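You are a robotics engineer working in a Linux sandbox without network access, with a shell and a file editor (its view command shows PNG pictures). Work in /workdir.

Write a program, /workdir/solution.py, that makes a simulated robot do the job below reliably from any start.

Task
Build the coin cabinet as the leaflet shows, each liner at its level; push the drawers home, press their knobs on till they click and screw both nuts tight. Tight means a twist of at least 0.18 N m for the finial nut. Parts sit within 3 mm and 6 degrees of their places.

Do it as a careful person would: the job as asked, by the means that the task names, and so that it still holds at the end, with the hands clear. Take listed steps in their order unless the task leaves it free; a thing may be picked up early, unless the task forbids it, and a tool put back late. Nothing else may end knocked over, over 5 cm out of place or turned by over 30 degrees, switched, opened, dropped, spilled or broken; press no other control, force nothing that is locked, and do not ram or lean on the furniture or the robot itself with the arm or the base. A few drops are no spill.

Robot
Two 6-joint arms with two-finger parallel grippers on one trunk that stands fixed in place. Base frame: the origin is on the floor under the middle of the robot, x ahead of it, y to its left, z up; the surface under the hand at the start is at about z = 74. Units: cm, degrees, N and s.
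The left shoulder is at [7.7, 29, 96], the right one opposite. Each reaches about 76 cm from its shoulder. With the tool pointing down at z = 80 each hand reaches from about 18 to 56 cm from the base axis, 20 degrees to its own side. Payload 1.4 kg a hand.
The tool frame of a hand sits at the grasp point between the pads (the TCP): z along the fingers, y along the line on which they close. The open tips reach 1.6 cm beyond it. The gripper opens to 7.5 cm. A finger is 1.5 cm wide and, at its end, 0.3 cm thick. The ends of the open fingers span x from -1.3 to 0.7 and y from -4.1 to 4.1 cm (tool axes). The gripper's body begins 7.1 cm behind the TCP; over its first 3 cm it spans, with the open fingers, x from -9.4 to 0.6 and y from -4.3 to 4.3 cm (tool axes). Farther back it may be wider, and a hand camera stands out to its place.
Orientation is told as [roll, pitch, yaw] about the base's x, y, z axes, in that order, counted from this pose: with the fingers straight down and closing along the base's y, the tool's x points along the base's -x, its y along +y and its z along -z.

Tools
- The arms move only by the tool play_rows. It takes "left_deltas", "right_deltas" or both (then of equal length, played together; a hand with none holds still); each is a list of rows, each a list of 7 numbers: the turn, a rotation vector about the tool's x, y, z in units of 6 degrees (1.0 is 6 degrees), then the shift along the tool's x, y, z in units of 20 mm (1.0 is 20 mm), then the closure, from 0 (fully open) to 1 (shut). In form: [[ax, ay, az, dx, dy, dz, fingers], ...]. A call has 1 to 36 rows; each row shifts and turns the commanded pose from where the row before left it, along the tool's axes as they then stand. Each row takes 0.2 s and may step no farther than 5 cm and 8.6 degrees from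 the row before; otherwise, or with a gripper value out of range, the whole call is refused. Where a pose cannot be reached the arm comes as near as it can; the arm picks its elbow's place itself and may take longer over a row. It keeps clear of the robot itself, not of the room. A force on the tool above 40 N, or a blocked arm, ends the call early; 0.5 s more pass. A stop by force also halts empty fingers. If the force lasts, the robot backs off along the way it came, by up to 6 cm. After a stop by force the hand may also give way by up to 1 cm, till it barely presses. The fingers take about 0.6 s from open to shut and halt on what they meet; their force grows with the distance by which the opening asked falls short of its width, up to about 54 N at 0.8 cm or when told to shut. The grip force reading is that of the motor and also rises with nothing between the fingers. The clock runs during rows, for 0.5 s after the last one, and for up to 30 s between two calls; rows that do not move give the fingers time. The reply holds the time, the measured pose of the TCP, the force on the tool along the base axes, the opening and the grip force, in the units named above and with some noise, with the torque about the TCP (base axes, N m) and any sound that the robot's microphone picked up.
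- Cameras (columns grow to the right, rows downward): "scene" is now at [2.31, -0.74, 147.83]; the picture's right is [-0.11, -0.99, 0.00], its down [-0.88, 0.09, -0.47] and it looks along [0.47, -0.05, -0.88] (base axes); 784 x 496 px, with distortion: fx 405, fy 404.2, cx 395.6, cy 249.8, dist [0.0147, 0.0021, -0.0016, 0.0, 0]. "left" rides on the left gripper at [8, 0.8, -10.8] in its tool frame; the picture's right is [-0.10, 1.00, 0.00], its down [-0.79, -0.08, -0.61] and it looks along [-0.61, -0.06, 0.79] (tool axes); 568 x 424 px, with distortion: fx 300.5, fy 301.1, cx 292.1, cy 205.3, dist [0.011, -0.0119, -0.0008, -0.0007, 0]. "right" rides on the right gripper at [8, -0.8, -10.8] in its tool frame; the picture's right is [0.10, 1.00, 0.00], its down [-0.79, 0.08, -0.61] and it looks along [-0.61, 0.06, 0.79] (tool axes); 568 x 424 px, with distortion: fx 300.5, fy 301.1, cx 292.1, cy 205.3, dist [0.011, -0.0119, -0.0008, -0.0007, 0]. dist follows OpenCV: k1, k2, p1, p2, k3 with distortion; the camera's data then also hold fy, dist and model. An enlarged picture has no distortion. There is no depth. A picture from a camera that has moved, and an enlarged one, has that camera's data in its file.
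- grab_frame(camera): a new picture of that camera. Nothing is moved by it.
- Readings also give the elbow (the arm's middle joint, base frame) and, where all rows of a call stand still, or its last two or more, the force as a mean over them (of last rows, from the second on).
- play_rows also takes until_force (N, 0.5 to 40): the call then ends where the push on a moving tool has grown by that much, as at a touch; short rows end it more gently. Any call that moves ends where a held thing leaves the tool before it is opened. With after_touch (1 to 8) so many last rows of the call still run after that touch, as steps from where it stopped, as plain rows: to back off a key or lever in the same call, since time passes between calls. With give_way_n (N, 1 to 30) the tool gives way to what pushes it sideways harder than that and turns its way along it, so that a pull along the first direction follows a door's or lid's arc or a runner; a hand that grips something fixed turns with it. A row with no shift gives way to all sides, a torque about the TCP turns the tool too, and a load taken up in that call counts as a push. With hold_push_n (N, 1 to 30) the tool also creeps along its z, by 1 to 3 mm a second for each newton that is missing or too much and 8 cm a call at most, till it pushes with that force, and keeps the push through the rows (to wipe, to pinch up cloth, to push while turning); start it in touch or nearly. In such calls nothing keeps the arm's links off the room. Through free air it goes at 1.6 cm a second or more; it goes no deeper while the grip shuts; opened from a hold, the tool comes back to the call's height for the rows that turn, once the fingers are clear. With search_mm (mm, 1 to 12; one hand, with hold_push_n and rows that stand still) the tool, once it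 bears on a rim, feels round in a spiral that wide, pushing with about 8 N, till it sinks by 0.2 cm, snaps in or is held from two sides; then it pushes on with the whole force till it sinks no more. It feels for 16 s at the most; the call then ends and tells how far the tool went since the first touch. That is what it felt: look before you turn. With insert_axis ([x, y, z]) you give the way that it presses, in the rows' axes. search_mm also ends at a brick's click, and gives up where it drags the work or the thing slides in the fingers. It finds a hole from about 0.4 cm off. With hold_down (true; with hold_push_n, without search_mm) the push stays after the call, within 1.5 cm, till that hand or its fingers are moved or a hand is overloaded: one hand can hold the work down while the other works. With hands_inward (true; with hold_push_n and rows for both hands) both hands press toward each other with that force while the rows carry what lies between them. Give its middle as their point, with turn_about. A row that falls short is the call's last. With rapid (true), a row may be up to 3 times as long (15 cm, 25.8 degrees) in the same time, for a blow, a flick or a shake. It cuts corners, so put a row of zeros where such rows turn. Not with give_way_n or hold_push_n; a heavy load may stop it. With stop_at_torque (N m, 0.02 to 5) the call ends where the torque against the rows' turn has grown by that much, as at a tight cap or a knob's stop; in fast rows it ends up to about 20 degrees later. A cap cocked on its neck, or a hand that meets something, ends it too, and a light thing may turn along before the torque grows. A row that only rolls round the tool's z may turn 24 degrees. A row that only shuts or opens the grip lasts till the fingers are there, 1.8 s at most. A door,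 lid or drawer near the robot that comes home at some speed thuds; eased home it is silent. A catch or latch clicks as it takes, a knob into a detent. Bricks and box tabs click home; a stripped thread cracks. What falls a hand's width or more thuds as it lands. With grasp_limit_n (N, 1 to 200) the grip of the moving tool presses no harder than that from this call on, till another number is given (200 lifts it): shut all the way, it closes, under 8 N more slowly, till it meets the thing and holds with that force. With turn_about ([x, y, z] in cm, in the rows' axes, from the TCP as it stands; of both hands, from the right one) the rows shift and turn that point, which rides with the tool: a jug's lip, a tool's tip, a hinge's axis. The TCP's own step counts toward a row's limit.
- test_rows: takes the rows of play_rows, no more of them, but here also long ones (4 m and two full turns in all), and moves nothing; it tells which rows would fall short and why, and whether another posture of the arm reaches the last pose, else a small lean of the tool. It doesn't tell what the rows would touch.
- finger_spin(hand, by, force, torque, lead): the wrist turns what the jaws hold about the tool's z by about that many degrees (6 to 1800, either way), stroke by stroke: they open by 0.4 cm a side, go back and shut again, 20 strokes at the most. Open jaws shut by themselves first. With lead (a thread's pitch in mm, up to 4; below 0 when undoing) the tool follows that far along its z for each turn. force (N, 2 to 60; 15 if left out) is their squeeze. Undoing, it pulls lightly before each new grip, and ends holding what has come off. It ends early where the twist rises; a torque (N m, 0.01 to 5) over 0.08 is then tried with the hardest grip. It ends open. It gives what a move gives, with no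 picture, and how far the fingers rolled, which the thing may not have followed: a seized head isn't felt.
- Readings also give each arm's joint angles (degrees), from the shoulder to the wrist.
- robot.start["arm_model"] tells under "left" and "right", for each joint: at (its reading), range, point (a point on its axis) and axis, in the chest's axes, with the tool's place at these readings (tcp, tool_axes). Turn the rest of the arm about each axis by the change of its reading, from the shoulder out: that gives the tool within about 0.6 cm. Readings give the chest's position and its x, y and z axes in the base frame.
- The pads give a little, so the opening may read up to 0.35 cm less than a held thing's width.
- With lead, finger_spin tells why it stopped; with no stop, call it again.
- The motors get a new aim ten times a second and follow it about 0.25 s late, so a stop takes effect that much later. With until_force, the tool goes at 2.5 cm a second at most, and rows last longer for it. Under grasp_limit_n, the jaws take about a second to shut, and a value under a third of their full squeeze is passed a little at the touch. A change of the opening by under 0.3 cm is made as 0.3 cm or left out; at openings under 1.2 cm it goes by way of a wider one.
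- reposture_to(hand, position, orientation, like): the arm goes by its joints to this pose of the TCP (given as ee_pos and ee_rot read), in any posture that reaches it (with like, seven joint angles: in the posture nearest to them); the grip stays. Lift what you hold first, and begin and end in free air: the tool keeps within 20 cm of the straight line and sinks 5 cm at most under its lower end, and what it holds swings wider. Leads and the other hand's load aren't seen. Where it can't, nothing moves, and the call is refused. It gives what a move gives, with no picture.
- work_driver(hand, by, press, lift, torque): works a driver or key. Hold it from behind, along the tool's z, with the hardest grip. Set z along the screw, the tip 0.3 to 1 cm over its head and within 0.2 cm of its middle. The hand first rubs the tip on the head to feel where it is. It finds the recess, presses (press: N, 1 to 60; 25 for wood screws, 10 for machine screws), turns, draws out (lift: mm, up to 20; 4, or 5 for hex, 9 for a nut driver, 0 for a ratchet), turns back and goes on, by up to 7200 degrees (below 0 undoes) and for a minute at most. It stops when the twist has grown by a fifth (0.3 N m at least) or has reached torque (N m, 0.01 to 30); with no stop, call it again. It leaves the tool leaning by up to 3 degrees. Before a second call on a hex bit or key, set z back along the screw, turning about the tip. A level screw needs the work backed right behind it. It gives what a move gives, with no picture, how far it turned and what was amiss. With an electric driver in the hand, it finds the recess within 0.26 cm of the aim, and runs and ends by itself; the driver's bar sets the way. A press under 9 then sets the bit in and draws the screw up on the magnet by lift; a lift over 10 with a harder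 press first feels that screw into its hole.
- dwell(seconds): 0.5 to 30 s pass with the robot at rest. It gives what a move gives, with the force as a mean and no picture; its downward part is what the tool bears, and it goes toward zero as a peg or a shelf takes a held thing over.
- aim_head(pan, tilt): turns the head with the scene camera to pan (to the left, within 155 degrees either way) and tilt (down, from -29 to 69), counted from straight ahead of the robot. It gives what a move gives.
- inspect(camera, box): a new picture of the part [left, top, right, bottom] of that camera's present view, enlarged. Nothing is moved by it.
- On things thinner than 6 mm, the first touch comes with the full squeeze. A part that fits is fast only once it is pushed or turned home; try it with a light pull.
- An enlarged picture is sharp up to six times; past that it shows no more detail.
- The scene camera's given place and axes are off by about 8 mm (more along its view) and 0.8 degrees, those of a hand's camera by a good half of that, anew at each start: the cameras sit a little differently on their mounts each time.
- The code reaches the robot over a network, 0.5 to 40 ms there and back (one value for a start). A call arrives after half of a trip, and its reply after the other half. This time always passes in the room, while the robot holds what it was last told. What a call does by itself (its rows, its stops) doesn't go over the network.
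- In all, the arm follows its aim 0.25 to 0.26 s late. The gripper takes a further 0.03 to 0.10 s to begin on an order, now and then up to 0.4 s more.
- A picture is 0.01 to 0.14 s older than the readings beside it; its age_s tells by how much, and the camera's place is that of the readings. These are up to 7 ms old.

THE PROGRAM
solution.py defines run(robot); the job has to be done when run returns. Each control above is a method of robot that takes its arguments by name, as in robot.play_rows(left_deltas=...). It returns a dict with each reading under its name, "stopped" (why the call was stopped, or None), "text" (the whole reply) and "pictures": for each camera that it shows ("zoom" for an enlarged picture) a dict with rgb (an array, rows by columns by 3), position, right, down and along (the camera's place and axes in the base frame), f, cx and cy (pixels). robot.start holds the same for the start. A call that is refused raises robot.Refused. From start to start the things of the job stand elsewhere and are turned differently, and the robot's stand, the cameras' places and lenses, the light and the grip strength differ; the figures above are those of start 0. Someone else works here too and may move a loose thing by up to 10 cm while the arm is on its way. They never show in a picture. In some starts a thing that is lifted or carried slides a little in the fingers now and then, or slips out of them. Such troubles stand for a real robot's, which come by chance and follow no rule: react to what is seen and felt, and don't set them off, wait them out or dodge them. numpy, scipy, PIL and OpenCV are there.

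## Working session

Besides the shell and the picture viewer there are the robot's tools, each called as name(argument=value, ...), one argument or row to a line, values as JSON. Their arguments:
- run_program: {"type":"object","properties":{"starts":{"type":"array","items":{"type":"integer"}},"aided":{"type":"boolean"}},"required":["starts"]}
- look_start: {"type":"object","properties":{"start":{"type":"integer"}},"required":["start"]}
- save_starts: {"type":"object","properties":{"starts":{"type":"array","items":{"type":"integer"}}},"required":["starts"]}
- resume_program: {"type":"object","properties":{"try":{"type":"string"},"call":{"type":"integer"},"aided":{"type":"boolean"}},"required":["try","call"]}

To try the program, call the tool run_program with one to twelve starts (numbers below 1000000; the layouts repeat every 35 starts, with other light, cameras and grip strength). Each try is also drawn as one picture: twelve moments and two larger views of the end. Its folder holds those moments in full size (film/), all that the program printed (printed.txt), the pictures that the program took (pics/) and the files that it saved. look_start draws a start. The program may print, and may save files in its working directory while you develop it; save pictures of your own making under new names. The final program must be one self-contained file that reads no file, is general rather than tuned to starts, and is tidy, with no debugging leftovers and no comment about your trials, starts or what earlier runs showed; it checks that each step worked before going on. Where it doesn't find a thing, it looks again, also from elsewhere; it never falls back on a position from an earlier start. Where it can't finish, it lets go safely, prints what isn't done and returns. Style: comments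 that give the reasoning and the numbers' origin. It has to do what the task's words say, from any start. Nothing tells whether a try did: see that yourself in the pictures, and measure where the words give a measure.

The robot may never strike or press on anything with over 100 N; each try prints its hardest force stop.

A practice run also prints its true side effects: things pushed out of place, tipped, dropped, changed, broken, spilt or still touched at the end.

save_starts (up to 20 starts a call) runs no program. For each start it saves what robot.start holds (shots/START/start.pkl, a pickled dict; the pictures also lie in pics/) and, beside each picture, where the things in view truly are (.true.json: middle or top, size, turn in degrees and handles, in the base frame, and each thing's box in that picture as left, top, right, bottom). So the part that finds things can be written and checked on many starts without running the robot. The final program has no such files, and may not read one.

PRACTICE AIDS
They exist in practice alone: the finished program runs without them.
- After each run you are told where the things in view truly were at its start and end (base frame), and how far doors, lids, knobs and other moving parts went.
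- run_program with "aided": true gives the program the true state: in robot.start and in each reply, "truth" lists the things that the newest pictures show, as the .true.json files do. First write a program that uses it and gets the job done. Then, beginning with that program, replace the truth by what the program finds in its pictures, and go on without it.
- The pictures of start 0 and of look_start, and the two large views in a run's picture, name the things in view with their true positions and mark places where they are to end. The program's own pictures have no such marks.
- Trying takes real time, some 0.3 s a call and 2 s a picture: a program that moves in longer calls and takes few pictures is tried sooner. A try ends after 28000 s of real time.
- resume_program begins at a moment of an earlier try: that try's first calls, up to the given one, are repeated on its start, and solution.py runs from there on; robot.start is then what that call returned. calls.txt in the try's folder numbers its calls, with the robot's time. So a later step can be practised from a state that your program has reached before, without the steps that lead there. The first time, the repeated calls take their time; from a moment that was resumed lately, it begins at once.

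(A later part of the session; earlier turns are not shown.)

```bash
cd /workdir; cat src/j_hands*
```

```text
# ---------------------------------------------------------------------------
# Handling: taking a part, carrying it, feeding it into its seat and letting go
# ---------------------------------------------------------------------------
PARK = np.array([10.0, -30, 95, 80, 0, 0])     # the hand is high, close in and out of the head's view
NUDGED = spread((0.15, 0.15, 0.005), (0.03, 0.03, 0.7))      # the doubt in a thing that may have been touched
# The pads fix a held part's place across the fingers; it may slide and swivel between them.
IN_HAND, SLID = spread((0.25, 0.08, 0.25), (0.7, 2.5, 0.7)), spread((0.9, 0.1, 0.9), (1, 10, 1))


def across_sight(doubt, sight):
    """The doubt with little left of it along a level line of sight, where only the apparent size of a thing would tell."""
    sight = np.r_[unit(sight), 0, 0, 0]
    keep = np.eye(6) - np.clip(1 - 2 * abs(sight[2]), 0, 0.8) * np.outer(sight, sight)
    return keep @ doubt @ keep


class Seat:
    """Where a part goes, and how.

    where() gives its pose from what was last seen of the hosts, a dict of their doubts. It comes in
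    against out, a direction in that pose's frame, and meets something that has to fit at each
    of the gates (cm from home). It is let go at one of the shorts (cm from home), after it has
    been lowered by sink. Until just before the first gate it keeps aside by a vector.
    """

    def __init__(self, where, hosts=None, gates=(), out=EZ, shorts=(0,), air=1.0, sink=0.0, aside=(0, 0, 0)):
        self.where, self.hosts, self.gates, self.out, self.shorts = where, hosts or {}, gates, out, shorts
        self.first, self.sink, self.aside = max(gates, default=0), sink, np.array(aside)
        self.hover = max(self.first, 0.3) + air

    def pose(self, depth, twin):
        return self.where() @ pose(depth * self.out + np.interp(depth - self.first, (0.45, 1.1), (0, 1)) * self.aside) @ twin

    def depth(self, part):
        return at(inv(self.where()), part.world[:3, 3]) @ self.out

    def outward(self):
        return self.where()[:3, :3] @ self.out

    def stops(self, kind):
        return [Stop(self.pose(short, S), self.outward() * (self.hover - short), 0.15 * short, S, short)
                for S in twins(kind) for short in self.shorts]

    def rest(self, depth, twin=np.eye(4)):
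        """The pose in which a part that is let go at this depth comes to rest."""
        return shifted(self.pose(depth, twin), -self.sink * EZ)

    def off(self, part, short=0):
        """How far the worst corner of the part lies from its place; for a round part, the worst end."""
        points = part.shape.corners * ((0, 0, 1) if isinstance(part.shape, Turned) else 1)
        places = [at(self.rest(short, S), points) for S in twins(part.kind)]
        return np.linalg.norm(places - at(part.world, points), axis=2).max(1).min()

    def takes(self, part):
        """Whether the part was seen in its place. If so, its height and tilt are the seat's from now on."""
        depth = np.clip(self.depth(part), 0, max(self.shorts) and max(self.shorts) + 0.5)
        if self.off(part, depth) > (0.6 if self.gates else 1.5):
            return False
        T = min((self.rest(depth, S) for S in twins(part.kind)), key=lambda T: apart(T, part.world)[1])
        part.move_to(nudged(T, gap(part.world, T) * (1, 1, 0, 0, 0, 1)))
        return True


class Hands(Bench):
    def __init__(self, robot):
        super().__init__(robot)
        self.grips = grip_table()

    def clicked(self):
        """Whether a knob has been heard to snap in during the present step."""
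        return any('snap' in arm.heard for arm in self.arms)

    def travel(self, arm, goal, must=True):
        """Go to the posture through free air. Returns whether there was a way."""
        cargo = upright = None
        if arm.held:
            cargo = np.vstack([skin(p, arm.tool.T) for p in self.parts if arm.tool in p.lineage()])
            upright = arm.held.T[:3, 2] if arm.held.kind == 'drawer' else None
        way = arm.route(goal, self.obstacles(arm.tool), arm.opening, cargo, upright)
        if way is None and must:
            raise Trouble(f'the {arm.name} arm has no free way')
        if way is None:
            return False
        arm.follow(way[1:], 12 if arm.held else 18)
        log('travel', arm.name, len(way) - 1, 'legs to', arm.tool.T[:3, 3], goal.round(), 'lag', arm.aim - arm.q)  #DBG
        return True

    def park(self, arm):
        goal = PARK * (arm.side, 1, 1, 1, 1, 1)
        if np.abs(arm.q - goal).max() > 4:
            self.travel(arm, goal)

    def get_bearings(self, arm, tray):
        """The readings are some degrees off; views of the tray from well above it show by how much."""
        for yaws, lean in (((0, 20, 40), 10), ((-50, -35, -20, 50, 70), -10)):
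            q, slack = arm.backward(np.array([pose((min(tray.T[0, 3] - 6, 38), np.clip(tray.T[1, 3], -34, 34), 97),
                                                   rot(EZ, arm.side * yaw) @ rot(EY, 180 + lean)) for yaw in yaws]))
            self.travel(arm, q[(np.minimum(slack, 5) - 0.01 * np.arange(len(q)) - 5 * arm.unlucky(q)).argmax()])
            if not self.look([arm], {}):
                raise Trouble(f'the {arm.name} hand does not recognise its tray')
        log('errors', arm.errors[:6] * (1, 1, 1, 57, 57, 57), arm.errors[6:])  #DBG

    def best_opening(self, arm, part, T, grip):
        """The opening that leaves the fingers most room as they come to the pose T or leave it."""
        q, width = arm.reach([drawn_back(T, d) for d in spaced(0, grip.back, 1)]), grip.width
        bodies = self.obstacles(part) if isinstance(part.shape, Turned) else self.obstacles()
        spares = np.minimum([SPARE, 0.55, 0.7, 0.9], (FULL_OPENING - width) / 2)
        room = [min(arm.room(q, bodies, width + 2 * s, wary=False).min(), s) + 0.1 * s for s in spares]
        return width + 2 * spares[np.argmax(room)]

    def see_loose(self, arm, part):
        """Measure a part that lies before the hand."""
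        around = at(part.world, corners(part.shape.bounds[0] - 1, part.shape.bounds[1] + 1))
        aslant = part.kind in WELL_RADII and part.world[2, 2] < math.cos(math.radians(2))
        doubt = resting(0.3, 2.5, 0.4 if aslant else 0.06)
        if not (isinstance(part.shape, Turned) and part.parent is None):
            seen = self.look([arm], {part: doubt}, around, around if isinstance(part.shape, Turned) else None)
            part.doubted = not seen
        # Half of a small round outline finds some edge in any attitude, so a fit that is less than good has to beat the others.
        elif not (seen := self.look([arm], {part: across_sight(doubt, part.middle - arm.camera.world[:3, 3])}, around, around, 0.78)):
            point, R = part.middle, part.T[:3, :3]
            self.measure([arm], {})
            if not self.spot(part, [part.T, *self.attitudes(part.kind, *point[:2])], None, (0.4, 8), 0.58):
                self.false_leads.append(point)
            elif part.T[:3, 2] @ R[:, 2] > math.cos(math.radians(15)):
                part.T, seen = pose(part.T[:3, 3], shortest_turn(R[:, 2], part.T[:3, 2]) @ R), True
        if not seen:
            raise Trouble(f'the {part.name} is not where or as it was')

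    def close_on(self, arm, part, grip, hold, force=200):
        """Bring the fingers round the part, by sight, and shut them. hold() is the hand's pose for that."""
        def short(distance):
            return drawn_back(hold(), distance)

        opening = self.best_opening(arm, part, hold(), grip)
        arm.open_to(opening)
        self.travel(arm, arm.reach(short(grip.back)))
        for _ in range(3):
            self.see_loose(arm, part)
            far = arm.miss(short(grip.back), TIPS) > 0.8
            arm.settle(short(grip.back), within=0.2, tries=2)
            if not far:
                break
        # A knob that is nudged rolls far, so the room is judged again from close by.
        if part.kind == 'knob' and arm.room(arm.reach([short(1), hold()]), self.obstacles(part), grip.width + 2 * SPARE,
                                            wary=False).min() < grip.least_room - 0.1:
            raise Trouble(f'there is no room for that grip on the {part.name}')
        if abs(opening - (better := self.best_opening(arm, part, hold(), grip))) > 0.3:
            arm.open_to(better)
        arm.slide(short(0.4))
        arm.settle(hold(), within=0.1, tries=4)
        log(' at grip, miss', gap(arm.tool.T, hold()) * (1, 1, 1, 57, 57, 57), 'opening %.2f' % opening)  #DBG
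        self.pinch(arm, part, grip, force)

    def pinch(self, arm, part, grip, force):
        opening = arm.opening
        arm.open_to(0, grasp_limit_n=force)
        log(' closed', arm.opening)  #DBG
        if not max(grip.width - (0.4 if force == 200 else 1), grip.width / 3) < arm.opening < grip.width + 0.3:
            arm.open_to(opening)
            arm.slide(drawn_back(arm.tool.T, grip.back))
            raise Trouble(f'the fingers missed the {part.name}')

    def take(self, part, move):
        arm, grip, stop = move.arm, move.grip, move.start
        part.T = part.T @ stop.twin
        log('TAKE', part.name, arm.name, 'score %.1f' % move.score, 'tcp', grip.T[:3, 3], 'z', grip.T[:3, 2], 'x', grip.T[:3, 0], 'to', move.end and (move.end.T[:3, 3], round(yaw_of(move.end.T))))  #DBG
        self.park(arm.other)
        self.close_on(arm, part, grip, lambda: part.world @ grip.T)
        part.attach(arm.tool)
        arm.held, arm.grip, part.way_out = part, grip, None
        # The pads have squared the part up; only its place along them and its swivel stay as they were.
        off = part.T @ grip.T
        part.T = pose(off[:3, 3] * (1, 0, 1), rot(EY, math.degrees(rotvec(off)[1]))) @ inv(grip.T)
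        arm.slide(shifted(arm.tool.T, stop.out + 0.3 * EZ), 4)
        self.check_grip(arm)

    def play_both(self, aims):
        """Run both arms through as many aims. Returns why they were stopped, if they were."""
        for i in range(0, len(aims[0]), 36):
            rows = {arm.name + '_deltas': arm.rows(own[i:i + 36]) for arm, own in zip(self.arms, aims)}
            if stopped := self.left.heed(self.robot.play_rows(**rows)):
                self.right.aim = self.right.q
                return stopped
        return None

    def carry_plinth(self, goal, height):
        """Lift the plinth by both rods, since it would swing round one, and set it down at the goal.

        The hands hold the rods at the height and keep their bearing; the rods roll between the pads.
        """
        plinth, lift = self.plinth, 3.5 * EZ
        midway = nudged(plinth.T, gap(goal, plinth.T) / 2)
        holds = []
        for arm in self.arms:
            rod = (0, arm.side * math.copysign(ROD_Y, midway[1, 1]), height)
            # The hands come from their own sides, so that the arms keep apart when the rods stand in a row.
            grips = [Grip(pose(R=rot(EZ, -arm.side * heading) @ rot(EY, 90 + dip)), 0.5, max(0, 60 - heading) / 15, 3.3)
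                     for heading in range(20, 81, 10) for dip in (15, 30, 45)]
            stops = [Stop(pose(at(T, rod)), lift) for T in (plinth.T, midway, goal)]
            grip = best_grip([arm], stops, grips, self.obstacles(plinth))[1]
            holds.append(lambda T, rod=rod, grip=grip: pose(at(T, rod)) @ grip.T)
            self.close_on(arm, plinth, grip, lambda: holds[-1](plinth.T))
        lags = np.zeros((2, 3))
        for way in ([plinth.T, shifted(plinth.T, lift), shifted(goal, lift)], [shifted(goal, lift), shifted(goal, -0.5 * EZ)]):
            way = [T for A, B in zip(way, way[1:]) for T in line(A, B, 0.9)]
            stopped = self.play_both([arm.reach([shifted(hold(T), lag * min(1, (i + 1) / 3)) for i, T in enumerate(way)])
                                      for arm, hold, lag in zip(self.arms, holds, lags)])
            if stopped:
                break
            # The load pulls the hands off their aims; that is made up for on the way down.
            lags[:, :2] = np.mean([(hold(way[-1]) - arm.tool.T)[:2, 3] for arm, hold in zip(self.arms, holds)], 0)
        log(' carried', *[gap(a.tool.T, h(goal)) * (1, 1, 1, 57, 57, 57) for a, h in zip(self.arms, holds)], [a.opening for a in self.arms])  #DBG
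        # Where the hands have got to tells where the plinth is, also if they were stopped on the way.
        left, right = (arm.tool.T[:3, 3] for arm in self.arms)
        along = (left - right) * np.sign(midway[1, 1])
        plinth.T = flat_pose(*(left + right)[:2] / 2, TABLE_Z, math.degrees(math.atan2(-along[0], along[1])))
        for arm in self.arms:
            if stopped:
                arm.slide(shifted(arm.tool.T, (TABLE_Z + height - arm.tool.T[2, 3]) * EZ), 3)
            arm.relax()
        for arm in self.arms:
            arm.open_to(3)
            arm.slide(drawn_back(arm.tool.T, 4))
        if not self.look(self.arms, {plinth: 9 * NUDGED}, at(plinth.T, plinth.shape.corners)):
            raise Trouble('the plinth is not seen where it was set down')

    def check_grip(self, arm):
        if not arm.holds():
            part, arm.held = arm.held, None
            part.attach(None)
            part.found = False
            raise Trouble(f'the {part.name} has slipped out of the {arm.name} hand')

    def spots(self, part, barred=()):
        """Free, level places between and on the trays where the part can wait, clear of the barred bodies."""
        frame, stops, lo, hi = self.between, [], *part.shape.bounds
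        # A flat part may jut a little over the table's edge; a round one keeps away from it.
        edge = TABLE_FRONT + (2.5 if isinstance(part.shape, Turned) else -2)
        for x, y in itertools.product((-18, *range(-16, 17, 4)), range(-56, 41, 4)):
            point = at(frame, (x, y, 0))
            level = self.level_at(point)
            for yaw, tilt in itertools.product(range(0, 360, 30), {'knob': [90], 'nut': [0, 90, 122]}.get(part.kind, [0])):
                T = tilted(part.kind, *point[:2], level, yaw, tilt) if tilt else \
                    flat_pose(*point[:2], level, yaw) @ pose(-(lo + hi) / 2 * (1, 1, 0))
                outline = at(T, corners(lo - 0.7, hi + 0.7))
                if all(self.level_at(c) == level for c in outline[::2]) and at(inv(frame), outline)[:, 0].min() > edge:
                    stops.append(Stop(T, 1.5 * EZ, 0.01 * abs(y) + tilt / 200 * (part.kind == 'nut'), np.eye(4)))
        balls = skin(part, part.world)
        others = [b for b in self.obstacles(part) if b not in (self.fixtures['table'], *self.trays.values())]
        centres = placed(balls, np.array([s.T for s in stops]))
        room = clearance(centres, balls[:, 3], others + self.holders + list(barred))
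        # Open places are tried first, since the hand needs far more room than the part.
        for stop, space in zip(stops, clearance(centres.mean(1, keepdims=True), np.zeros(1), others, 12.0)):
            stop.cost += 0.05 * (12 - space)
< truncated lines 256-315 >
...it(point - eyes), unit(point - self.head.T[:3, 3])), axis=1)
        score = sine - 0.02 * np.linalg.norm(point - eyes, axis=1) - 0.0005 * np.abs(q - arm.q).sum(1) - 0.5 * arm.unlucky(q)
        score -= 0.8 * np.clip(0.3 - unit(eyes - point) @ outward, 0, 1)
        order = [k for k in np.argsort(-score) if slack[k] > 8 and sine[k] > 0.5][:400]
        worker, here = arm.other, arm.other.q
        for worker.q in [*postures, here]:
            worker.tool.T = worker.forward(worker.q)[1]
            order = [k for k, room in zip(order, arm.room(q[order], self.obstacles(), FULL_OPENING)) if room > 1.25] if order else []
        centres, radii = worker.balls()
        marks = [at(s.world, s.shape.outline(at(inv(s.world), self.head.T[:3, 3]))[0]) for s in subjects]
        marks = [m[np.argsort(np.linalg.norm(m - point, axis=1))[:300:6]] for m in marks]

        def shown(eye, points):
            rays = unit(points - eye)
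            along = np.clip((centres - eye) @ rays.T, 0, np.linalg.norm(points - eye, axis=1))
            cut = (np.linalg.norm(eye + along[..., None] * rays - centres[:, None], axis=2) < radii[:, None]).any(0)
            return np.mean(~cut & ~hidden(points, eye, self.things()))

        order = sorted(order[:90], key=lambda k: -score[k] - 0.4 * sum(math.log(shown(eyes[k], m) + 0.02) for m in marks))
        arm.open_to(FULL_OPENING)
        for k in order[:3]:
            log(' watch', arm.name, 'from', eyes[k] - point, 'sine %.2f' % sine[k], [round(shown(eyes[k], m), 2) for m in marks])  #DBG
            if self.travel(arm, q[k], must=False):
                return True
        return False

    def nose(self, part, seat, twin):
        """The corners of the end that goes in first, in the part's frame."""
        return part.shape.corners[np.argsort(part.shape.corners @ (twin[:3, :3].T @ seat.out))[:4]]

    def see_held(self, arms, seat, points, shaken=False):
        """Measure the held part against its hosts, with a close look at these points of it. Returns whether it was seen.

        Hosts that have been shaken may lie well off their places.
        """
        self.check_grip(arms[0])
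        part, wide = arms[0].held, {host: 12 * doubt for host, doubt in seat.hosts.items()}
        around = at(part.world, corners(points.min(0) - 2, points.max(0) + 2))
        hosts, before, pivot = wide if shaken else seat.hosts, part.T, np.array([-0.4, 0, 0.8])
        if self.look(arms, {**hosts, part: IN_HAND}, around, around if isinstance(part.shape, Turned) else None):
            # A knob that is seen clear of the pads has been taken for something behind it.
            if part.kind != 'knob' or at(part.T, [(0, 0, 0.4), (0, 0, 1.5)])[:, 2].min() < FINGERTIP:
                return True
            part.T = before
            return self.measure(arms, {**hosts, part: IN_HAND / 25}, 0.3)
        # The part may have swivelled about the middle of the pads.
        for angle in (0, 20, -20, 40, -40):
            part.T = pose(pivot, rot(EY, angle)) @ pose(-pivot) @ before
            if self.measure(arms, {**wide, part: SLID}, 0.62 if angle else 0.5):
                return True
        part.T = before
        return False

    def line_up(self, arms, seat, twin, within):
        """Hold the part just clear of its seat and square to it, by sight."""
        arm, part = arms[0], arms[0].held
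        for _ in range(4):
            # A part can be set down by feel alone.
            if not self.see_held(arms, seat, self.nose(part, seat, twin)) and seat.gates:
                raise Trouble(f'the {part.name} or its place is not seen')
            goal, points = seat.pose(seat.hover, twin) @ inv(part.T), at(part.T, self.nose(part, seat, twin))
            miss = arm.miss(goal, points)
            log('  line up: miss %.2f' % miss, gap(part.world, seat.pose(seat.hover, twin)) * (1, 1, 1, 57, 57, 57))  #DBG
            arm.settle(goal, points, within, 3)
            if miss < 3 * within:
                break

    def astray(self, arm, seat, twin):
        """How far the held part's nose lies beside its way in, at the worst corner."""
        part = arm.held
        return arm.miss(seat.pose(seat.depth(part), twin) @ inv(part.T), at(part.T, self.nose(part, seat, twin)))

    def step(self, arm, seat, twin, stride, steer):
        """Move the held part in by the stride and take out the share steer of its sideways error."""
        part = arm.held
        now = seat.depth(part)
        here, *ahead = arm.reach([seat.pose(d, twin) @ inv(part.T) for d in spaced(now, now - stride, 1)])
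        arm.play(arm.paced(arm.aim + ahead - here + steer * (here - arm.q), 4))
        log('   step %.2f -> %.2f astray %.2f' % (stride, seat.depth(part), self.astray(arm, seat, twin)), gap(inv(seat.where()) @ part.world, inv(seat.where()) @ seat.pose(seat.depth(part), twin)) * (1, 1, 1, 57, 57, 57), 'lag', (arm.aim - arm.q).round(1), 'F', arm.force)  #DBG
        self.check_grip(arm)
        return now - seat.depth(part)

    def feed(self, arm, seat, twin, depth, stride, steer, patience):
        """Move the held part in to the depth. Returns False if something stops it.

        patience is by how many cm the part may fall behind its steps; 0.1 cm is 2 to 3 N downward.
        Sideways the arm is softer, and both the steps and the patience grow with that.
        """
        owed, scale = 0.0, np.clip(arm.softness(seat.outward(), arm.tool.T[:3, 3]) / 0.1, 1, 3)
        while (left := seat.depth(arm.held) - depth) > 0.04:
            asked = min(stride * math.sqrt(scale), left + 0.02 + owed)
            owed = max(0, owed + asked - self.step(arm, seat, twin, asked, steer))
            if owed > patience * scale:
                return False
            # A long part that has caught with one corner swivels in the fingers and pushes the hand aside.
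            if 1 < seat.depth(arm.held) < seat.first and self.astray(arm, seat, twin) > 0.75:
                raise Trouble(f'the {arm.held.name} has caught')
        return True

    def wiggle(self, arm, seat, twin, radius):
        """Rub the part round on what stops it, in three widening turns, until it sinks in."""
        part = arm.held
        now = seat.depth(part)
        nose = at(part.world, self.nose(part, seat, twin).mean(0))
        push = arm.lead(-2.5 * seat.outward(), nose)
        # The arm is stiff upward, so a level seat gets half the radius that way.
        sideways = seat.where()[:3, 1]
        across = np.cross(seat.outward(), sideways) * (1, 1, 0.5)
        for shares in np.linspace(0, 1, 36).reshape(3, 12):
            poses = []
            for share in shares:
                angle, r = 6 * np.pi * share, radius * (0.4 + 0.6 * share)
                T = seat.where() @ pose(now * seat.out, rot(seat.out, 3 * r * math.sin(1.6 * angle))) @ twin @ inv(part.T)
                poses.append(shifted(T, r * (math.cos(angle) * across + math.sin(angle) * sideways)))
            # While the joints keep moving, their friction cancels out: the spiral needs no lead but the push.
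            arm.play(arm.reach(poses) + push)
            log('   wiggle %.2f: %.2f' % (radius, seat.depth(part)), gap(inv(seat.where()) @ part.world, inv(seat.where()) @ seat.pose(seat.depth(part), twin)) * (1, 1, 1, 57, 57, 57), 'lag', (arm.aim - arm.q).round(1), 'F', arm.force)  #DBG
            if now - seat.depth(part) > 0.15:
                break
        arm.play(arm.paced([arm.reach(seat.pose(seat.depth(part), twin) @ inv(part.T)) + push], 4))

    def pass_gate(self, arm, seat, twin, gate, steer):
        """Ease the part through a place where it has to fit. Returns whether it went through."""
        beyond = max(gate - 0.6, gate / 2)
        for radius in (0.6, 0.9, 1.2, None):
            if self.feed(arm, seat, twin, beyond, 0.17, steer, 0.3 if radius == 0.6 else 0.4) or self.clicked():
                return True
            if radius:
                self.wiggle(arm, seat, twin, radius)
        return False

    def feed_in(self, arm, seat, stop):
        """Take the part from its hover through the gates and home. Returns whether it got there."""
        part, twin, first = arm.held, stop.twin, seat.first
        # The joints take up their play on the way down; the last errors go just above the first gate.
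        self.feed(arm, seat, twin, first + 0.3, 0.25, 0.7, 1.2)
        for _ in range(5 * bool(seat.gates)):
            if self.astray(arm, seat, twin) > 0.08 and seat.depth(part) > first + 0.05:
                self.step(arm, seat, twin, 0.02, 0.7)
        for gate in seat.gates:
            if gate < first and not self.feed(arm, seat, twin, gate + 0.25, 0.8, 0.2, 0.7):
                return False
            if not self.pass_gate(arm, seat, twin, gate, 0.3 if gate == first else 0):
                return False
        self.feed(arm, seat, twin, stop.short + 0.3, 0.8, 0.3 * bool(seat.sink), 0.7)
        # A part that goes all the way is fed on until it bears on its seat.
        self.feed(arm, seat, twin, stop.short or -0.6, 0.17, 0, 0.25)
        if seat.depth(part) > stop.short + 0.3:
            return False
        if seat.sink:
            rest = seat.rest(seat.depth(part))
            self.feed(arm, Seat(lambda: rest), twin, 0, 0.25, 0, 0.6)
        return True

    def let_go(self, arm, host):
        part = arm.held
        arm.relax()
        part.attach(host)
        arm.held = None
        arm.open_to(self.best_opening(arm, part, arm.tool.T, arm.grip))
        arm.slide(drawn_back(arm.tool.T, arm.grip.back + 0.3))

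    def looks_home(self, arms, seat, stop):
        """A host that slid away under the push would have felt the same as a part that went in."""
        part = arms[0].held
        self.see_held(arms, seat, part.shape.corners)
        log('  fed in: off %.2f' % seat.off(part, stop.short))  #DBG
        return seat.off(part, stop.short) < 0.55

    def put(self, arm, seat, stop, host, finish=None):
        """Carry the held part to its seat, feed it in and let go. finish() fastens it or checks on it before that."""
        part, twin, arms = arm.held, stop.twin, [arm]
        log('PUT', part.name, arm.name, seat.where()[:3, 3], stop.short)  #DBG
        self.travel(arm, arm.reach(seat.pose(seat.hover + 0.4, twin) @ inv(part.T)))
        if seat.gates:
            way = [seat.pose(d, twin) @ inv(part.T) for d in spaced(seat.hover, stop.short, 5)]
            mouth = at(seat.pose(seat.gates[0], twin), self.nose(part, seat, twin).mean(0))
            postures = list(arm.reach(way + [drawn_back(way[-1], arm.grip.back)]))
            if self.watch(arm.other, mouth, [part, *seat.hosts], postures, outward=seat.outward()):
                arms.append(arm.other)
        for _ in range(4):
            self.line_up(arms, seat, twin, 0.12 if seat.gates else 0.3)
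            # After a stop by force the part is drawn out as after any other failure, if it is still held.
            with contextlib.suppress(Trouble):
                if self.feed_in(arm, seat, stop) and (finish is None or finish(arms, seat, stop)):
                    break
            self.check_grip(arm)
            if self.clicked():
                break
            arm.relax()
            arm.slide(shifted(arm.tool.T, seat.outward() * (seat.hover + 0.5 - seat.depth(part))), 4)
            seen = self.see_held(arms, seat, part.shape.corners, shaken=True)
            log('  drawn out', seen, seat.depth(part))  #DBG
            # A pin that has stuck in its hole draws the drawer along; the fingertips will press it on.
            if seen and part.kind == 'knob' and seat.depth(part) < 0.8 * PIN_LENGTH:
                break
        else:
            raise Trouble(f'the {part.name} does not go in')
        self.let_go(arm, host)
        around = at(part.world, part.shape.corners)
        seen = (self.look(arms, {**seat.hosts, part: spread(0.15, 1)}, around, around if isinstance(part.shape, Turned) else None)
                or self.measure(arms, {**{host: 9 * doubt for host, doubt in seat.hosts.items()}, part: spread(0.3, 2)}))
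        log(' placed', part.name, seen, 'off %.2f' % seat.off(part, stop.short), gap(inv(seat.where()) @ part.world, inv(seat.where()) @ seat.pose(stop.short, twin)) * (1, 1, 1, 57, 57, 57))  #DBG
        if not (seen and seat.takes(part)):
            raise Trouble(f'the {part.name} is not seen in its place')

    def find_in_seat(self, part, seat, host):
        """Look for a part that was let go or lost near its seat. Returns whether it is home there.

        One that has stuck on its way in counts as loose again.
        """
        arm = min(self.arms, key=lambda a: np.linalg.norm(a.base - seat.where()[:3, 3]))
        part.found, part.parent = True, host
        part.move_to(seat.rest(0))
        arms = [arm] * self.watch(arm, part.middle, [part], outward=seat.outward())
        around = at(part.world, part.shape.corners)
        self.look(arms, seat.hosts or {self.plinth: NUDGED}, around, around if isinstance(part.shape, Turned) else None)
        doubt = spread(0.15 + 0.4 * np.abs(host.world[:3, :3].T @ seat.outward()), 2)
        for depth in spaced(0, seat.first, 1.2):
            part.move_to(seat.rest(depth))
            if self.measure(arms, {**seat.hosts, part: doubt}, SEEN):
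                if seat.takes(part):
                    return True
                part.way_out = seat.outward() * (seat.hover - seat.depth(part))
                part.attach(None)
                return False
        part.attach(None)
        part.found = False
        return False

    def push(self, body, point, seat, beyond, doubt, finish=None):
        """Push the body into its seat, and try to by beyond, with the fingertips at this point of its front.

        finish() may press on from there.
        """
        def see():
            if not self.look([arm], {**seat.hosts, body: doubt}, at(body.world, body.shape.corners)):
                raise Trouble(f'the {body.name} is not seen')

        # The room is judged with the body at home and the fingers a little short of it.
        now, way_out = body.world, seat.outward() * (seat.depth(body) + 1)
        body.move_to(seat.where())
        try:
            arm, grip = best_grip(self.arms, [Stop(seat.pose(0.4, pose(point)), way_out)], pokes(), self.obstacles())
        finally:
            body.move_to(now)
        poke = pose(point) @ grip.T
        self.park(arm.other)
        arm.open_to(0, grasp_limit_n=20)
        self.travel(arm, arm.reach(seat.pose(seat.depth(body) + 1.3, poke)))
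        see()
        arm.settle(seat.pose(seat.depth(body) + 0.6, poke), within=0.2, tries=2)
        arm.slide(seat.pose(0.3, poke), 3)
        arm.settle(seat.pose(-beyond, poke), within=0.08, tries=4)
        log(' pushed', gap(arm.tool.T, seat.pose(0, poke)) * (1, 1, 1, 57, 57, 57), arm.force)  #DBG
        if finish:
            finish(arm)
        arm.relax()
        arm.slide(seat.pose(2.5, poke))
        body.move_to(seat.where())
        see()
```

```bash
cd /workdir; sed -n 254,317p src/j_hands*
```

```text
        for stop, space in zip(stops, clearance(centres.mean(1, keepdims=True), np.zeros(1), others, 12.0)):
            stop.cost += 0.05 * (12 - space)
        return [s for s, r in zip(stops, room) if r > 1.0]

    def set_aside(self, part, spots):
        move = self.plan(part, spots, list) if spots else None
        if move is None:
            raise Trouble(f'there is no place to set the {part.name} aside')
        self.take(part, move)
        self.set_down(move.arm, move.end)

    def best_stop(self, arm, stops):
        """The stop that the arm serves best with the grip that it has, or None."""
        grip = Grip(inv(arm.held.T), arm.grip.width, 0, arm.grip.back, arm.grip.firm)
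        score = ease(arm, stops, [grip], self.obstacles(arm.tool))[:, 0]
        return stops[score.argmax()] if np.isfinite(score.max()) else None

    def plan(self, part, ends, spots):
        return best_move(self.arms, self.grips[part.kind], pick_stops(part), ends, self.obstacles(part), spots)

    def set_down(self, arm, spot):
        self.put(arm, Seat(lambda: spot.T, out=spot.T[2, :3]), Stop(spot.T, spot.out, twin=spot.twin, short=0), None)

    def fetch(self, part, seat):
        """Get the part into a hand that can take it to the seat. Returns that arm and its stop there."""
        for _ in range(4):
            arm, spot = next((a for a in self.arms if a.held is part), None), None
            ends = seat.stops(part.kind)
            if arm is None:
                move = self.plan(part, ends, lambda: self.spots(part))
                if move is None and isinstance(part.shape, Turned):
                    # One that has tumbled may need more carries to get the right way up.
                    move = self.plan(part, self.spots(part), list)
                if move is None and part.kind == 'knob':
                    stop = pick_stops(part)[0]
                    move = Move(*best_grip(self.arms, [stop], squeezes(), self.obstacles(part)), stop, None, 0)
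                if move is None:
                    raise Trouble(f'no hand can bring the {part.name} to its place')
                self.take(part, move)
                arm, spot = move.arm, None if move.end in ends else move.end
            if spot is None:
                end = self.best_stop(arm, seat.stops(part.kind))
                if end is not None:
                    return arm, end
                spot = self.best_stop(arm, self.spots(part))
                if spot is None:
                    raise Trouble(f'there is no place to change the grip on the {part.name}')
            self.set_down(arm, spot)
        raise Trouble(f'no grip on the {part.name} suits its place')

    def watch(self, arm, point, subjects=(), postures=(), distances=(7, 11, 16), outward=EZ):
        """Bring the free hand's camera to where it sees the point from another side than the head does.

        The subjects should show round the point, from its outward side, and the other arm needs room at each of its postures.
        """
        turns = [rot(EZ, azimuth) @ rot(EY, 90 + dip) @ rot(EZ, roll)
                 for azimuth in range(-120, 121, 15) for dip in (10, 30, 50, 70) for roll in range(0, 360, 45)]
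        # These places in the tool's frame show in the free half of the picture, well beyond the fingertips.
        T = np.array([pose(point, R) @ pose((0.45 * (d - 7), 0, -d)) for R in turns for d in distances])
        q, slack = arm.backward(T)
        eyes = at_many(T, arm.camera.T[:3, 3])
        sine = np.linalg.norm(np.cross(unit(point - eyes), unit(point - self.head.T[:3, 3])), axis=1)
        score = sine - 0.02 * np.linalg.norm(point - eyes, axis=1) - 0.0005 * np.abs(q - arm.q).sum(1) - 0.5 * arm.unlucky(q)
        score -= 0.8 * np.clip(0.3 - unit(eyes - point) @ outward, 0, 1)
```

```bash
cd /workdir; cat src/k_job*
```

```text
# ---------------------------------------------------------------------------
# The job, in the leaflet's order
# ---------------------------------------------------------------------------
PANEL_X = 51.0      # as far out as this the fingers still close square on a panel that faces the robot
DRAGGED = spread((0.6, 0.6, 0.005), (0.03, 0.03, 2))        # the doubt in a tray that was slid along
TIGHT = 0.3         # N m; 0.18 are asked for, and the pads slip on the knurl long before the thread could strip
SLIDING = spread((0.3, 0.08, 0.02), (0.2, 0.2, 0.7))        # the doubt in a drawer on its rails
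LOOSE_FIT = spread((0.08, 0.08, 0.03), (0.4, 0.4, 0.7))     # the play of a part in its seat


class Job(Hands):
    def prepare(self):
        for arm in self.arms:
            self.park(arm)
        self.turn_head(0, 58)
        self.survey(self.overview())
        log('missing', [p.name for p in self.parts if not p.found], self.order)  #DBG
        if self.order is None:
            raise Trouble('the leaflet could not be read')
        for arm, tray in zip(self.arms, self.trays.values()):
            self.get_bearings(arm, tray)
            self.park(arm)
        self.look_around(self.parts)

    def look_around(self, wanted):
        """Search for the wanted parts that the head does not find with the hands' cameras, which see behind things."""
        places = [(x, y, 0) for y in (-53, -34, -14, 14, 40) for x in (-14, 2, 18)]
        # A part that has been seen before is first looked for near that place.
        if len(wanted) == 1:
            places.sort(key=lambda place: np.linalg.norm(at(self.between, place) - wanted[0].middle))
        for place in places:
            point, arm = at(self.between, place), self.left if place[1] > 0 else self.right
            if not all(part.found for part in wanted) and not arm.held and self.watch(arm, point, distances=(20, 26)):
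                self.look([arm], {})
                overview = Overview([arm.view()])
                for part in wanted:
                    if not part.found and part.kind in FACES:
                        self.search(part, overview)
                self.search_brass(overview)
                log('looked around', place, [p.name for p in self.parts if not p.found])  #DBG
                self.park(arm)

    def in_cabinet(self, T):
        return lambda: self.plinth.world @ T

    def site(self, x=40.0, yaw=0.0):
        """A place for the cabinet midway between the trays and clear of the leaflet.

        Facing the robot at x = 40, both hands reach over its rods and square on to its back.
        """
        T = self.between
        x = min(x, self.fixtures['leaflet'].T[0, 3] - (10.5 if yaw else 12.5))
        return flat_pose(*at(T, (x - T[0, 3], 0, 0))[:2], TABLE_Z, yaw_of(T) + yaw)

    def keep_free(self):
        """The room that the cabinet and the way of its drawers take up at either of its sites."""
        return Body('site', slab((-18, 14), both(11), (0, 15)), self.site())

    def clear(self, zone):
        """Set the loose parts aside that lie in the zone."""
        for part in self.parts:
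            if part.found and part.parent is None and part is not self.plinth:
                balls = skin(part, np.eye(4))
                if clearance(balls[None, :, :3], balls[:, 3], [zone])[0] < 0:
                    log('CLEAR', part.name)  #DBG
                    self.set_aside(part, self.spots(part, [self.keep_free()]))

    def set_plinth(self):
        site = self.site()
        self.clear(Body('site', slab(both(7.3), both(9.2), (0, 15)), site))
        seen = False
        for _ in range(5):
            for arm in self.arms:
                self.park(arm)
            seen |= self.orient_plinth()
            distance, angle = apart(self.plinth.T, site)[0], wrap(yaw_of(self.plinth.T) - yaw_of(site))
            log('plinth', seen, distance, angle)  #DBG
            if seen and distance < 1.5 and abs(angle) < 5:
                return
            if not seen and abs(angle) > 90:
                self.plinth.T = self.plinth.T @ flat_pose(0, 0, 0, 180)
            # More than a quarter turn would cross the hands, so a larger one is made in two goes.
            self.carry_plinth(site @ flat_pose(0, 0, 0, angle / 2 if seen and abs(angle) > 105 else 0), 12.5)
        raise Trouble('the plinth does not face the front')

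    def turn_cabinet(self, slack=1):
        """The hand rolls by 118 degrees at most. For its camera to pass over the cabinet when it brings a
        knob, the front has to be farther out and turned away from the right shoulder.

        Pressing on knobs may shift it; it is brought back once it is off by slack times 1.5 cm or 5 degrees.
        """
        site = self.site(45.0, -12.0)
        # The lowest drawer will need the room in front.
        zone = slab(both(7.6), both(9.5), (0, 15))
        zone.solid((-17, 0), both(6.3), (PLINTH_HEIGHT, 15))
        for _ in range(2):
            distance, angle = apart(self.plinth.T, site)
            log('cabinet', distance, angle)  #DBG
            if max(distance / 1.5, angle / 5) < slack or any(arm.held for arm in self.arms):
                return
            self.clear(Body('site', zone, site))
            for arm in self.arms:
                self.park(arm)
            self.carry_plinth(site, ROD_TIP - 0.6)

    def need(self, part):
        """Search for the part if it has been lost."""
        if not part.found:
            for arm in self.arms:
                self.park(arm)
            self.survey(self.overview())
            self.look_around([part])
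        if not part.found:
            raise Trouble(f'the {part.name} is not found')

    def fit_part(self, part, seat, host, finish=None):
        # After a mishap the part may well be in its seat.
        if (part.parent is host or not part.found) and self.find_in_seat(part, seat, host):
            return
        self.need(part)
        arm, stop = self.fetch(part, seat)
        self.put(arm, seat, stop, host, finish or self.looks_home)

    def fit_side(self, side, y):
        seat = Seat(self.in_cabinet(pose((0, y, SIDE_FOOT))), {self.plinth: NUDGED},
                    (ROD_TIP - SIDE_FOOT, PLINTH_HEIGHT - SIDE_FOOT))
        self.fit_part(side, seat, self.plinth)

    def between_sides(self, x, z):
        """The pose at the height z of the cabinet, midway between the sides as they truly stand."""
        def where():
            left, right = (at(side.T, (x, 0, z - SIDE_FOOT)) for side in self.sides)
            return self.plinth.world @ flat_pose(*(left + right)[:2] / 2, z, math.degrees(math.atan2(right[0] - left[0], 2 * ROD_Y)))
        return where

    def carcass(self):
        return {self.plinth: NUDGED, **dict.fromkeys(self.sides, LOOSE_FIT)}

    def fit_back(self):
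        mouth = self.between_sides(4.81, TOP_FOOT)
        drop = TOP_FOOT - PLINTH_HEIGHT
        self.fit_part(self.back, Seat(lambda: mouth() @ pose((0, 0, -drop)), self.carcass(), (drop, drop - 0.53)), self.plinth)

    def fit_liner(self, i):
        """The drawers are alike, so the liner goes into any that it can be brought to."""
        def seat(drawer):
            # The drawer's front stands 1.1 cm above its walls and is passed a little to the rear.
            return Seat(lambda: drawer.world @ pose(LINER_SEAT), {drawer: NUDGED}, (DRAWER_WALL - LINER_SEAT[2],),
                        air=1.45, aside=0.35 * EX)

        liner, drawers = self.liners[self.order[i]], self.drawers
        if liner.found and liner.parent is None and liner.way_out is None:
            k = next((k for k in range(i, 4) if drawers[k].found
                      and self.plan(liner, seat(drawers[k]).stops(liner.kind), lambda: self.spots(liner))), i)
            drawers[i], drawers[k] = drawers[k], drawers[i]
        self.need(drawers[i])
        # Right before the robot's plate there is no room for the hand.
        point = at(drawers[i].world, LINER_SEAT)
        if point[0] < 30 and not any(np.isfinite(ease(arm, seat(drawers[i]).stops(liner.kind), self.grips[liner.kind],
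                                                      self.obstacles(liner)).max()) for arm in self.arms):
            self.set_aside(drawers[i], [s for s in self.spots(drawers[i], [self.keep_free()]) if 30 < at(s.T, LINER_SEAT)[0] < 44])
        self.fit_part(liner, seat(drawers[i]), drawers[i])

    def fit_drawer(self, drawer, level):
        # It goes in half a centimetre high, to clear the rails' ends, and is let go where the hand has room.
        shorts = (1.5, 2.5, 3.3) if level > PLINTH_HEIGHT else (1.5, 2.5, 3.5, 4.5)
        self.fit_part(drawer, Seat(self.between_sides(DRAWER_FRONT, level + 0.5), self.carcass(), (DRAWER_LENGTH,),
                                   -EX, shorts, sink=0.5), self.plinth)

    def push_home(self, drawer, level, click=False):
        """Push on the drawer's front, or on its knob, until it is flush with the sides and, if need be, a click is heard."""
        seat = Seat(self.between_sides(DRAWER_FRONT, level), self.carcass(), out=-EX)
        knob = next((k for k in self.knobs if k.parent is drawer), None)
        for beyond in (0.1, 0.3, 0.6, None):
            log('push home', seat.depth(drawer))  #DBG
            loose = click and not self.clicked()
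            # 0.3 cm are allowed; the cameras are good to 0.1 cm.
            if seat.depth(drawer) < (0.2 if knob else 0.14) and not loose:
                return
            if beyond is None:
                raise Trouble(f'{knob.name} does not click' if loose else f'{drawer.name} does not go home')
            point = (-KNOB_LENGTH * bool(knob), 0, KNOB_HOLE)
            self.push(drawer, point, seat, beyond, SLIDING, (lambda arm: self.press(arm, knob, seat)) if loose else None)

    def choose(self, parts, i, seat):
        """Of alike parts, bring the one that is easiest to get to the seat to the place i in their list."""
        scores = {}
        for k in range(i, len(parts)):
            if parts[i].found and parts[i].parent is None and parts[k].found and max(scores.values(), default=-9) < -1:
                move = self.plan(parts[k], seat.stops(parts[k].kind), lambda: self.spots(parts[k]))
                scores[k] = move.score if move else -np.inf
        k = max(scores, key=scores.get, default=i)
        log('choose', scores)  #DBG
        parts[i], parts[k] = parts[k], parts[i]
        return parts[i]

    def fit_knob(self, i):
        def finish(arms, seat, stop):
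            arm = arms[0]
            for radius in (0.6, 0.9, None):
                if self.clicked():
                    break
                # The drawer and the grip give, so a pin beside the hole feels much like one in it.
                self.see_held(arms, seat, knob.shape.corners)
                log('  pin: depth %.2f astray %.2f' % (seat.depth(knob), self.astray(arm, seat, stop.twin)), 'drawer out %.2f' % (DRAWER_FRONT - drawer.T[0, 3]))  #DBG
                if (ajar := DRAWER_FRONT - drawer.T[0, 3]) > 0.3:
                    arm.slide(shifted(arm.tool.T, -ajar * seat.outward()), 3)
                    drawer.T = shifted(drawer.T, ajar * EX)
                if seat.depth(knob) < 0.55 * PIN_LENGTH:
                    self.press(arm, knob, seat)
                    break
                if radius is None or self.astray(arm, seat, stop.twin) > 0.7:
                    break
                self.wiggle(arm, seat, stop.twin, radius)
                self.feed(arm, seat, stop.twin, -0.6, 0.17, 0.3, 0.2)
            if self.clicked():
                knob.move_to(seat.pose(0, stop.twin))
            return self.clicked()

        drawer = self.drawers[i]
        seat = Seat(lambda: drawer.world @ pose((0, 0, KNOB_HOLE), rot(EY, -90)),
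                    {self.plinth: NUDGED, drawer: SLIDING}, (PIN_LENGTH,), air=0.6)
        if not self.clicked() and self.knobs[i].parent is None:
            self.turn_cabinet(2)
        knob = self.choose(self.knobs, i, seat)
        if not self.clicked():
            self.fit_part(knob, seat, drawer, finish)
        knob.found, knob.parent = True, drawer
        knob.move_to(seat.where())
        self.push_home(drawer, DRAWER_LEVELS[i], click=True)

    def press(self, arm, knob, seat):
        """Press on the knob, 2 N harder at each step, until it snaps in or the cabinet slides away, as it does at about 12 N."""
        point, start, inward, gone = knob.middle, arm.tool.T, -seat.outward(), 0
        for i in range(10):
            if self.clicked() or gone > 0.9:
                break
            # The joints' friction would lead the push aside, so the hand is steered back onto the pin's axis.
            aim = arm.aim + arm.lead(2 * inward, point) + 0.7 * (arm.reach(shifted(start, gone * inward)) - arm.q)
            # A pin that has caught on the rim comes free when it is rubbed round.
            rub = [arm.lead(2 * rot(inward, angle) @ EZ, point) for angle in range(0, 360, 60)] * (i > 2)
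            arm.play(arm.paced(aim + np.array([*rub, np.zeros(6)]), 3))
            gone = (arm.tool.T - start)[:3, 3] @ inward
            log('  press', 2 * i + 2, (arm.tool.T - start)[:3, 3] @ seat.where()[:3, :3], arm.force, arm.heard)  #DBG
        arm.relax()
        # The pin's last stretch and the give of the wrist make up 0.6 cm at most.
        self.plinth.T = shifted(self.plinth.T, max(0, gone - 0.6) * inward * (1, 1, 0))

    def fit_top(self):
        if self.top.found and self.top.parent is None and self.top.way_out is None:
            self.turn_cabinet(2)
        self.fit_part(self.top, Seat(self.in_cabinet(pose((0, 0, TOP_FOOT))), {self.plinth: NUDGED}, (ROD_TIP - TOP_FOOT,)),
                      self.plinth)

    def fit_nut(self, i, y):
        rest = TOP_FOOT + TOP_THICKNESS + NUT_RUN
        seat = Seat(self.in_cabinet(pose((0, y, rest))), {self.plinth: NUDGED, self.top: LOOSE_FIT}, (ROD_TIP - rest,), air=0.7)
        self.fit_part(self.choose(self.nuts, i, seat), seat, self.plinth)

    def longest_stroke(self, nut):
        """By how many degrees the nut can be turned in one stroke at most, and the arm and the grip that begin it."""
        strokes = []
        for arm, T in itertools.product(self.arms, spinners()):
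            poses = np.array([flat_pose(0, 0, 0, -angle) @ T for angle in range(0, 720, 6)])
            q, slack = arm.backward(nut.world @ poses)
            good = (slack > 4) & (arm.room(q, self.obstacles(nut), NUT_WIDTH + 1.8, wary=False) > 0.2)
            good[1:] &= np.abs(np.diff(q, axis=0)).max(1) < 20
            # The hand comes and goes at a stroke's beginning.
            starts = np.flatnonzero(arm.backward(drawn_back(nut.world @ poses[:60], 3.3))[1] > 2)
            strokes += [(6 * good[k:].argmin() - 6, arm, Grip(poses[k], NUT_WIDTH, 0, 3.3)) for k in starts]
        return max(strokes, key=lambda stroke: stroke[0], default=(0, None, None))

    def screw_tight(self, nut):
        """Run the nut down with a light grip until it bears, then tighten it slowly with the hardest."""
        def hold(angle):
            return nut.world @ flat_pose(0, 0, -NUT_PITCH * angle / 360, -angle) @ grip.T

        span, arm, grip = self.longest_stroke(nut)
        log('SCREW', arm and arm.name, span)  #DBG
        if span < 45:
            raise Trouble(f'no hand can turn the {nut.name}')
        self.park(arm.other)
        self.close_on(arm, nut, grip, lambda: hold(0), 20)
        home, bears = TOP_FOOT + TOP_THICKNESS, False
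        for _ in range(int(NUT_RUN / NUT_PITCH * 360 / span) + 8):
            angles = spaced(0, min(span, 70), 2) if bears else spaced(0, span, 8)
            felt = arm.twist(arm.reach([hold(angle) for angle in angles]), TIGHT if bears else TIGHT / 2)
            turned = wrap(-yaw_of(arm.tool.T @ inv(hold(0))) - 120) + 120
            log('  stroke', round(turned), felt, arm.torque, gap(arm.tool.T, hold(turned))[:3], arm.opening, 'z %.2f' % (nut.T[2, 3] - home))  #DBG
            arm.open_to(NUT_WIDTH + 1.6)
            nut.T[2, 3] = home if felt else max(home, nut.T[2, 3] - NUT_PITCH * turned / 360)
            arm.play(arm.reach([hold(angle) for angle in spaced(turned, 0, 8)]))
            if bears and felt:
                break
            bears = felt
            # Each grip pulls the soft arm's aim a little aside, which would add up.
            arm.aim = arm.q
            arm.settle(hold(0), within=0.1, tries=4)
            self.pinch(arm, nut, grip, 200 if bears else 20)
        else:
            raise Trouble(f'the {nut.name} does not get tight')
        arm.slide(drawn_back(arm.tool.T, grip.back))
        around = at(nut.world, nut.shape.corners)
        seen = self.look([arm], {self.top: LOOSE_FIT, nut: spread((0.03, 0.03, 0.3), 0.3)}, around, around)
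        log('  nut', seen, nut.T[:3, 3] - (0, 0, home))  #DBG
        if not seen or nut.T[2, 3] > home + 0.4:
            raise Trouble(f'the {nut.name} is not down on the top')

    def fit_board(self):
        seat = Seat(lambda: self.top.world @ pose((4.78, 0, 0.3)), {self.plinth: NUDGED, self.top: LOOSE_FIT}, (TOP_THICKNESS - 0.3,))
        self.fit_part(self.board, seat, self.top)

    @contextlib.contextmanager
    def loaded(self, tray):
        """Within this block, what stands on the tray moves with it."""
        riders = [p for p in self.parts if p.found and p.parent is None
                  and np.all(np.abs(at(inv(tray.T), p.middle)[:2]) < tray.shape.hi[0, :2])]
        for part in riders:
            part.attach(tray)
        try:
            yield
        finally:
            for part in riders:
                part.attach(None)

    def draw_near(self, tray, panel):
        """The fingers cannot close square on a panel at the far end of the reach, and askew it would jam
        in its slot. So its tray is first drawn nearer, by the panel."""
        for _ in range(3):
            distance = panel.T[0, 3] - PANEL_X
            log('DRAW', distance)  #DBG
            if distance < 1.5 or abs(at(inv(tray.T), panel.middle)[0] - 15.2) > 1:
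                return
            # The soft arm stays about a centimetre behind.
            pull = -(distance + 1) * tray.T[:3, 0]
            arm, grip = best_grip(self.arms, [Stop(panel.T, pull)], hooks(panel.kind), self.obstacles(panel))
            self.park(arm.other)
            self.close_on(arm, panel, grip, lambda: panel.T @ grip.T, 12)
            before = arm.tool.T[:3, 3]
            arm.slide(shifted(arm.tool.T, pull), 2.5)
            arm.relax()
            with self.loaded(tray):
                tray.T = shifted(tray.T, (arm.tool.T[:3, 3] - before) * (1, 1, 0))
                arm.open_to(grip.width + 2)
                arm.slide(drawn_back(arm.tool.T, 3.5))
                if not self.look([arm], {tray: DRAGGED}, at(tray.T, tray.shape.corners)):
                    raise Trouble(f'the {tray.name} is not seen')

    def put_back(self, tray):
        """Push a tray that was drawn near back to its place, by the holder of the panel."""
        point = (14.38, 0, 2.3) if tray.kind == 'left tray' else (14.3, -5.6, 1.4)
        for _ in range(3):
            distance = (self.homes[tray] - tray.T)[:3, 3] @ tray.T[:3, 0]
            log('tray off', gap(tray.T, self.homes[tray]) * (1, 1, 1, 57, 57, 57))  #DBG
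            if distance < 1.5:
                return
            home = tray.T @ pose((distance, 0, 0))
            with self.loaded(tray):
                self.push(tray, point, Seat(lambda: home, out=-EX), 0, DRAGGED)

    def steps(self):
        """The steps' names, what does each, and whether the job has to stop if it fails."""
        left, right = self.trays.values()
        steps = [('survey', self.prepare, True), ('plinth', self.set_plinth, True),
                 ('left tray near', lambda: self.draw_near(left, self.back), False),
                 ('left side', lambda: self.fit_side(self.sides[0], ROD_Y), True),
                 ('right side', lambda: self.fit_side(self.sides[1], -ROD_Y), True),
                 ('back', self.fit_back, True), ('left tray back', lambda: self.put_back(left), False),
                 ('turn cabinet', self.turn_cabinet, False)]
        for i, level in enumerate(DRAWER_LEVELS):
            steps += [(f'liner {i + 1}', lambda i=i: self.fit_liner(i), True),
                      (f'drawer {i + 1}', lambda i=i, z=level: self.fit_drawer(self.drawers[i], z), True),
                      (f'push {i + 1}', lambda i=i, z=level: self.push_home(self.drawers[i], z), True)]
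        steps += [(f'knob {i + 1}', lambda i=i: self.fit_knob(i), True) for i in range(4)]
        steps += [('top', self.fit_top, True), ('right tray near', lambda: self.draw_near(right, self.board), False)]
        for i, y in enumerate(both(ROD_Y)):
            steps += [(f'nut {i + 1}', lambda i=i, y=y: self.fit_nut(i, y), True),
                      (f'screw {i + 1}', lambda i=i: self.screw_tight(self.nuts[i]), True)]
        return steps + [('board', self.fit_board, True), ('right tray back', lambda: self.put_back(right), False),
                        ('check', self.check_drawers, True)]

    def check_drawers(self):
        """The work on the cabinet may have shaken a drawer out."""
        for arm in self.arms:
            self.park(arm)
        front = at(self.plinth.T, corners((DRAWER_FRONT - 2, -7, 0), (DRAWER_FRONT, 7, TOP_FOOT)))
        arms = [self.right] * self.watch(self.right, front.mean(0), self.drawers, distances=(11, 16), outward=-self.plinth.T[:3, 0])
        if not self.look(arms, {**self.carcass(), **dict.fromkeys(self.drawers, SLIDING)}, front):
            raise Trouble('the drawers are not seen')
        for drawer, level in zip(self.drawers, DRAWER_LEVELS):
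            self.push_home(drawer, level)

    def stand_by(self, arm):
        """Take a hand out of the head's view. What it holds stays upright."""
        if not arm.held:
            # The fingers may still be round something.
            arm.open_to(min(FULL_OPENING, arm.opening + 1.4))
            if arm.room(arm.q[None], self.obstacles(), arm.opening, wary=False)[0] < 1:
                with contextlib.suppress(Trouble):
                    arm.slide(drawn_back(arm.tool.T, 3.3))
            return self.park(arm)
        q, slack = arm.backward(np.array([pose((x, arm.side * y, z), rot(EZ, yaw) @ arm.tool.T[:3, :3]) for x, y, z, yaw
                                          in itertools.product((24, 30, 36), (28, 36), (100, 105), range(0, 360, 20))]))
        for k in np.argsort(np.abs(q - arm.q) @ JOINT_REACH + 1000 * (slack < 3))[:3]:
            if slack[k] >= 3 and self.travel(arm, q[k], must=False):
                return None

    def unload(self, arm):
        """Set down what the hand holds, if there is a place for it."""
        if arm.held and (spot := self.best_stop(arm, self.spots(arm.held))):
            self.set_down(arm, spot)

    def abandon(self, arm):
        """What the hand could not set down in a free place is lowered until it bears on something."""
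        if arm.held:
            drop = at(arm.held.world, arm.held.shape.corners)[:, 2].min() - TABLE_Z
            way, slack = arm.backward(np.array(line(arm.tool.T, shifted(arm.tool.T, -drop * EZ))))
            with contextlib.suppress(Trouble):
                arm.play(arm.paced(way[np.minimum.accumulate(slack) > 0], 2), until_force=10)
            self.let_go(arm, None)

    def recover(self, failures):
        """Free the hands and take stock, since things may have slipped or been moved."""
        for arm in self.arms:
            arm.relax()
            if arm.held:
                with contextlib.suppress(Trouble):
                    self.check_grip(arm)
            # A fresh grip may do better, but the thin panels would not stand on their own.
            if failures > 1 and arm.held and arm.held.kind not in ('back', 'board'):
                self.unload(arm)
        for arm in sorted(self.arms, key=lambda a: a.held is not None):
            self.stand_by(arm)
        if self.between is not None:
            self.survey(self.overview())

    def attempt(self, name, step):
        """Try a step up to ten times. Returns whether it was done."""
        for arm in self.arms:
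            arm.taboos, arm.heard = [], ''
        for failures in range(10):
            try:
                if failures:
                    self.recover(failures)
                step()
                return True
            # A refused call, or a fit that breaks down on a poor picture, is met like any other trouble.
            except Exception as trouble:
                print(f'{name}: {trouble}')
                for arm in self.arms:
                    arm.taboos.append(arm.q)
                log('TROUBLE', name, trouble, '' if isinstance(trouble, Trouble) else traceback.format_exc())  #DBG
        return False

    def finish(self):
        """Leave the hands empty and clear, and the trays in their places."""
        for action, things in ((self.unload, self.arms), (self.abandon, self.arms), (self.put_back, self.homes), (self.stand_by, self.arms)):
            for thing in things:
                try:
                    action(thing)
                except Exception as trouble:
                    print(f'tidying up: {trouble}')
```

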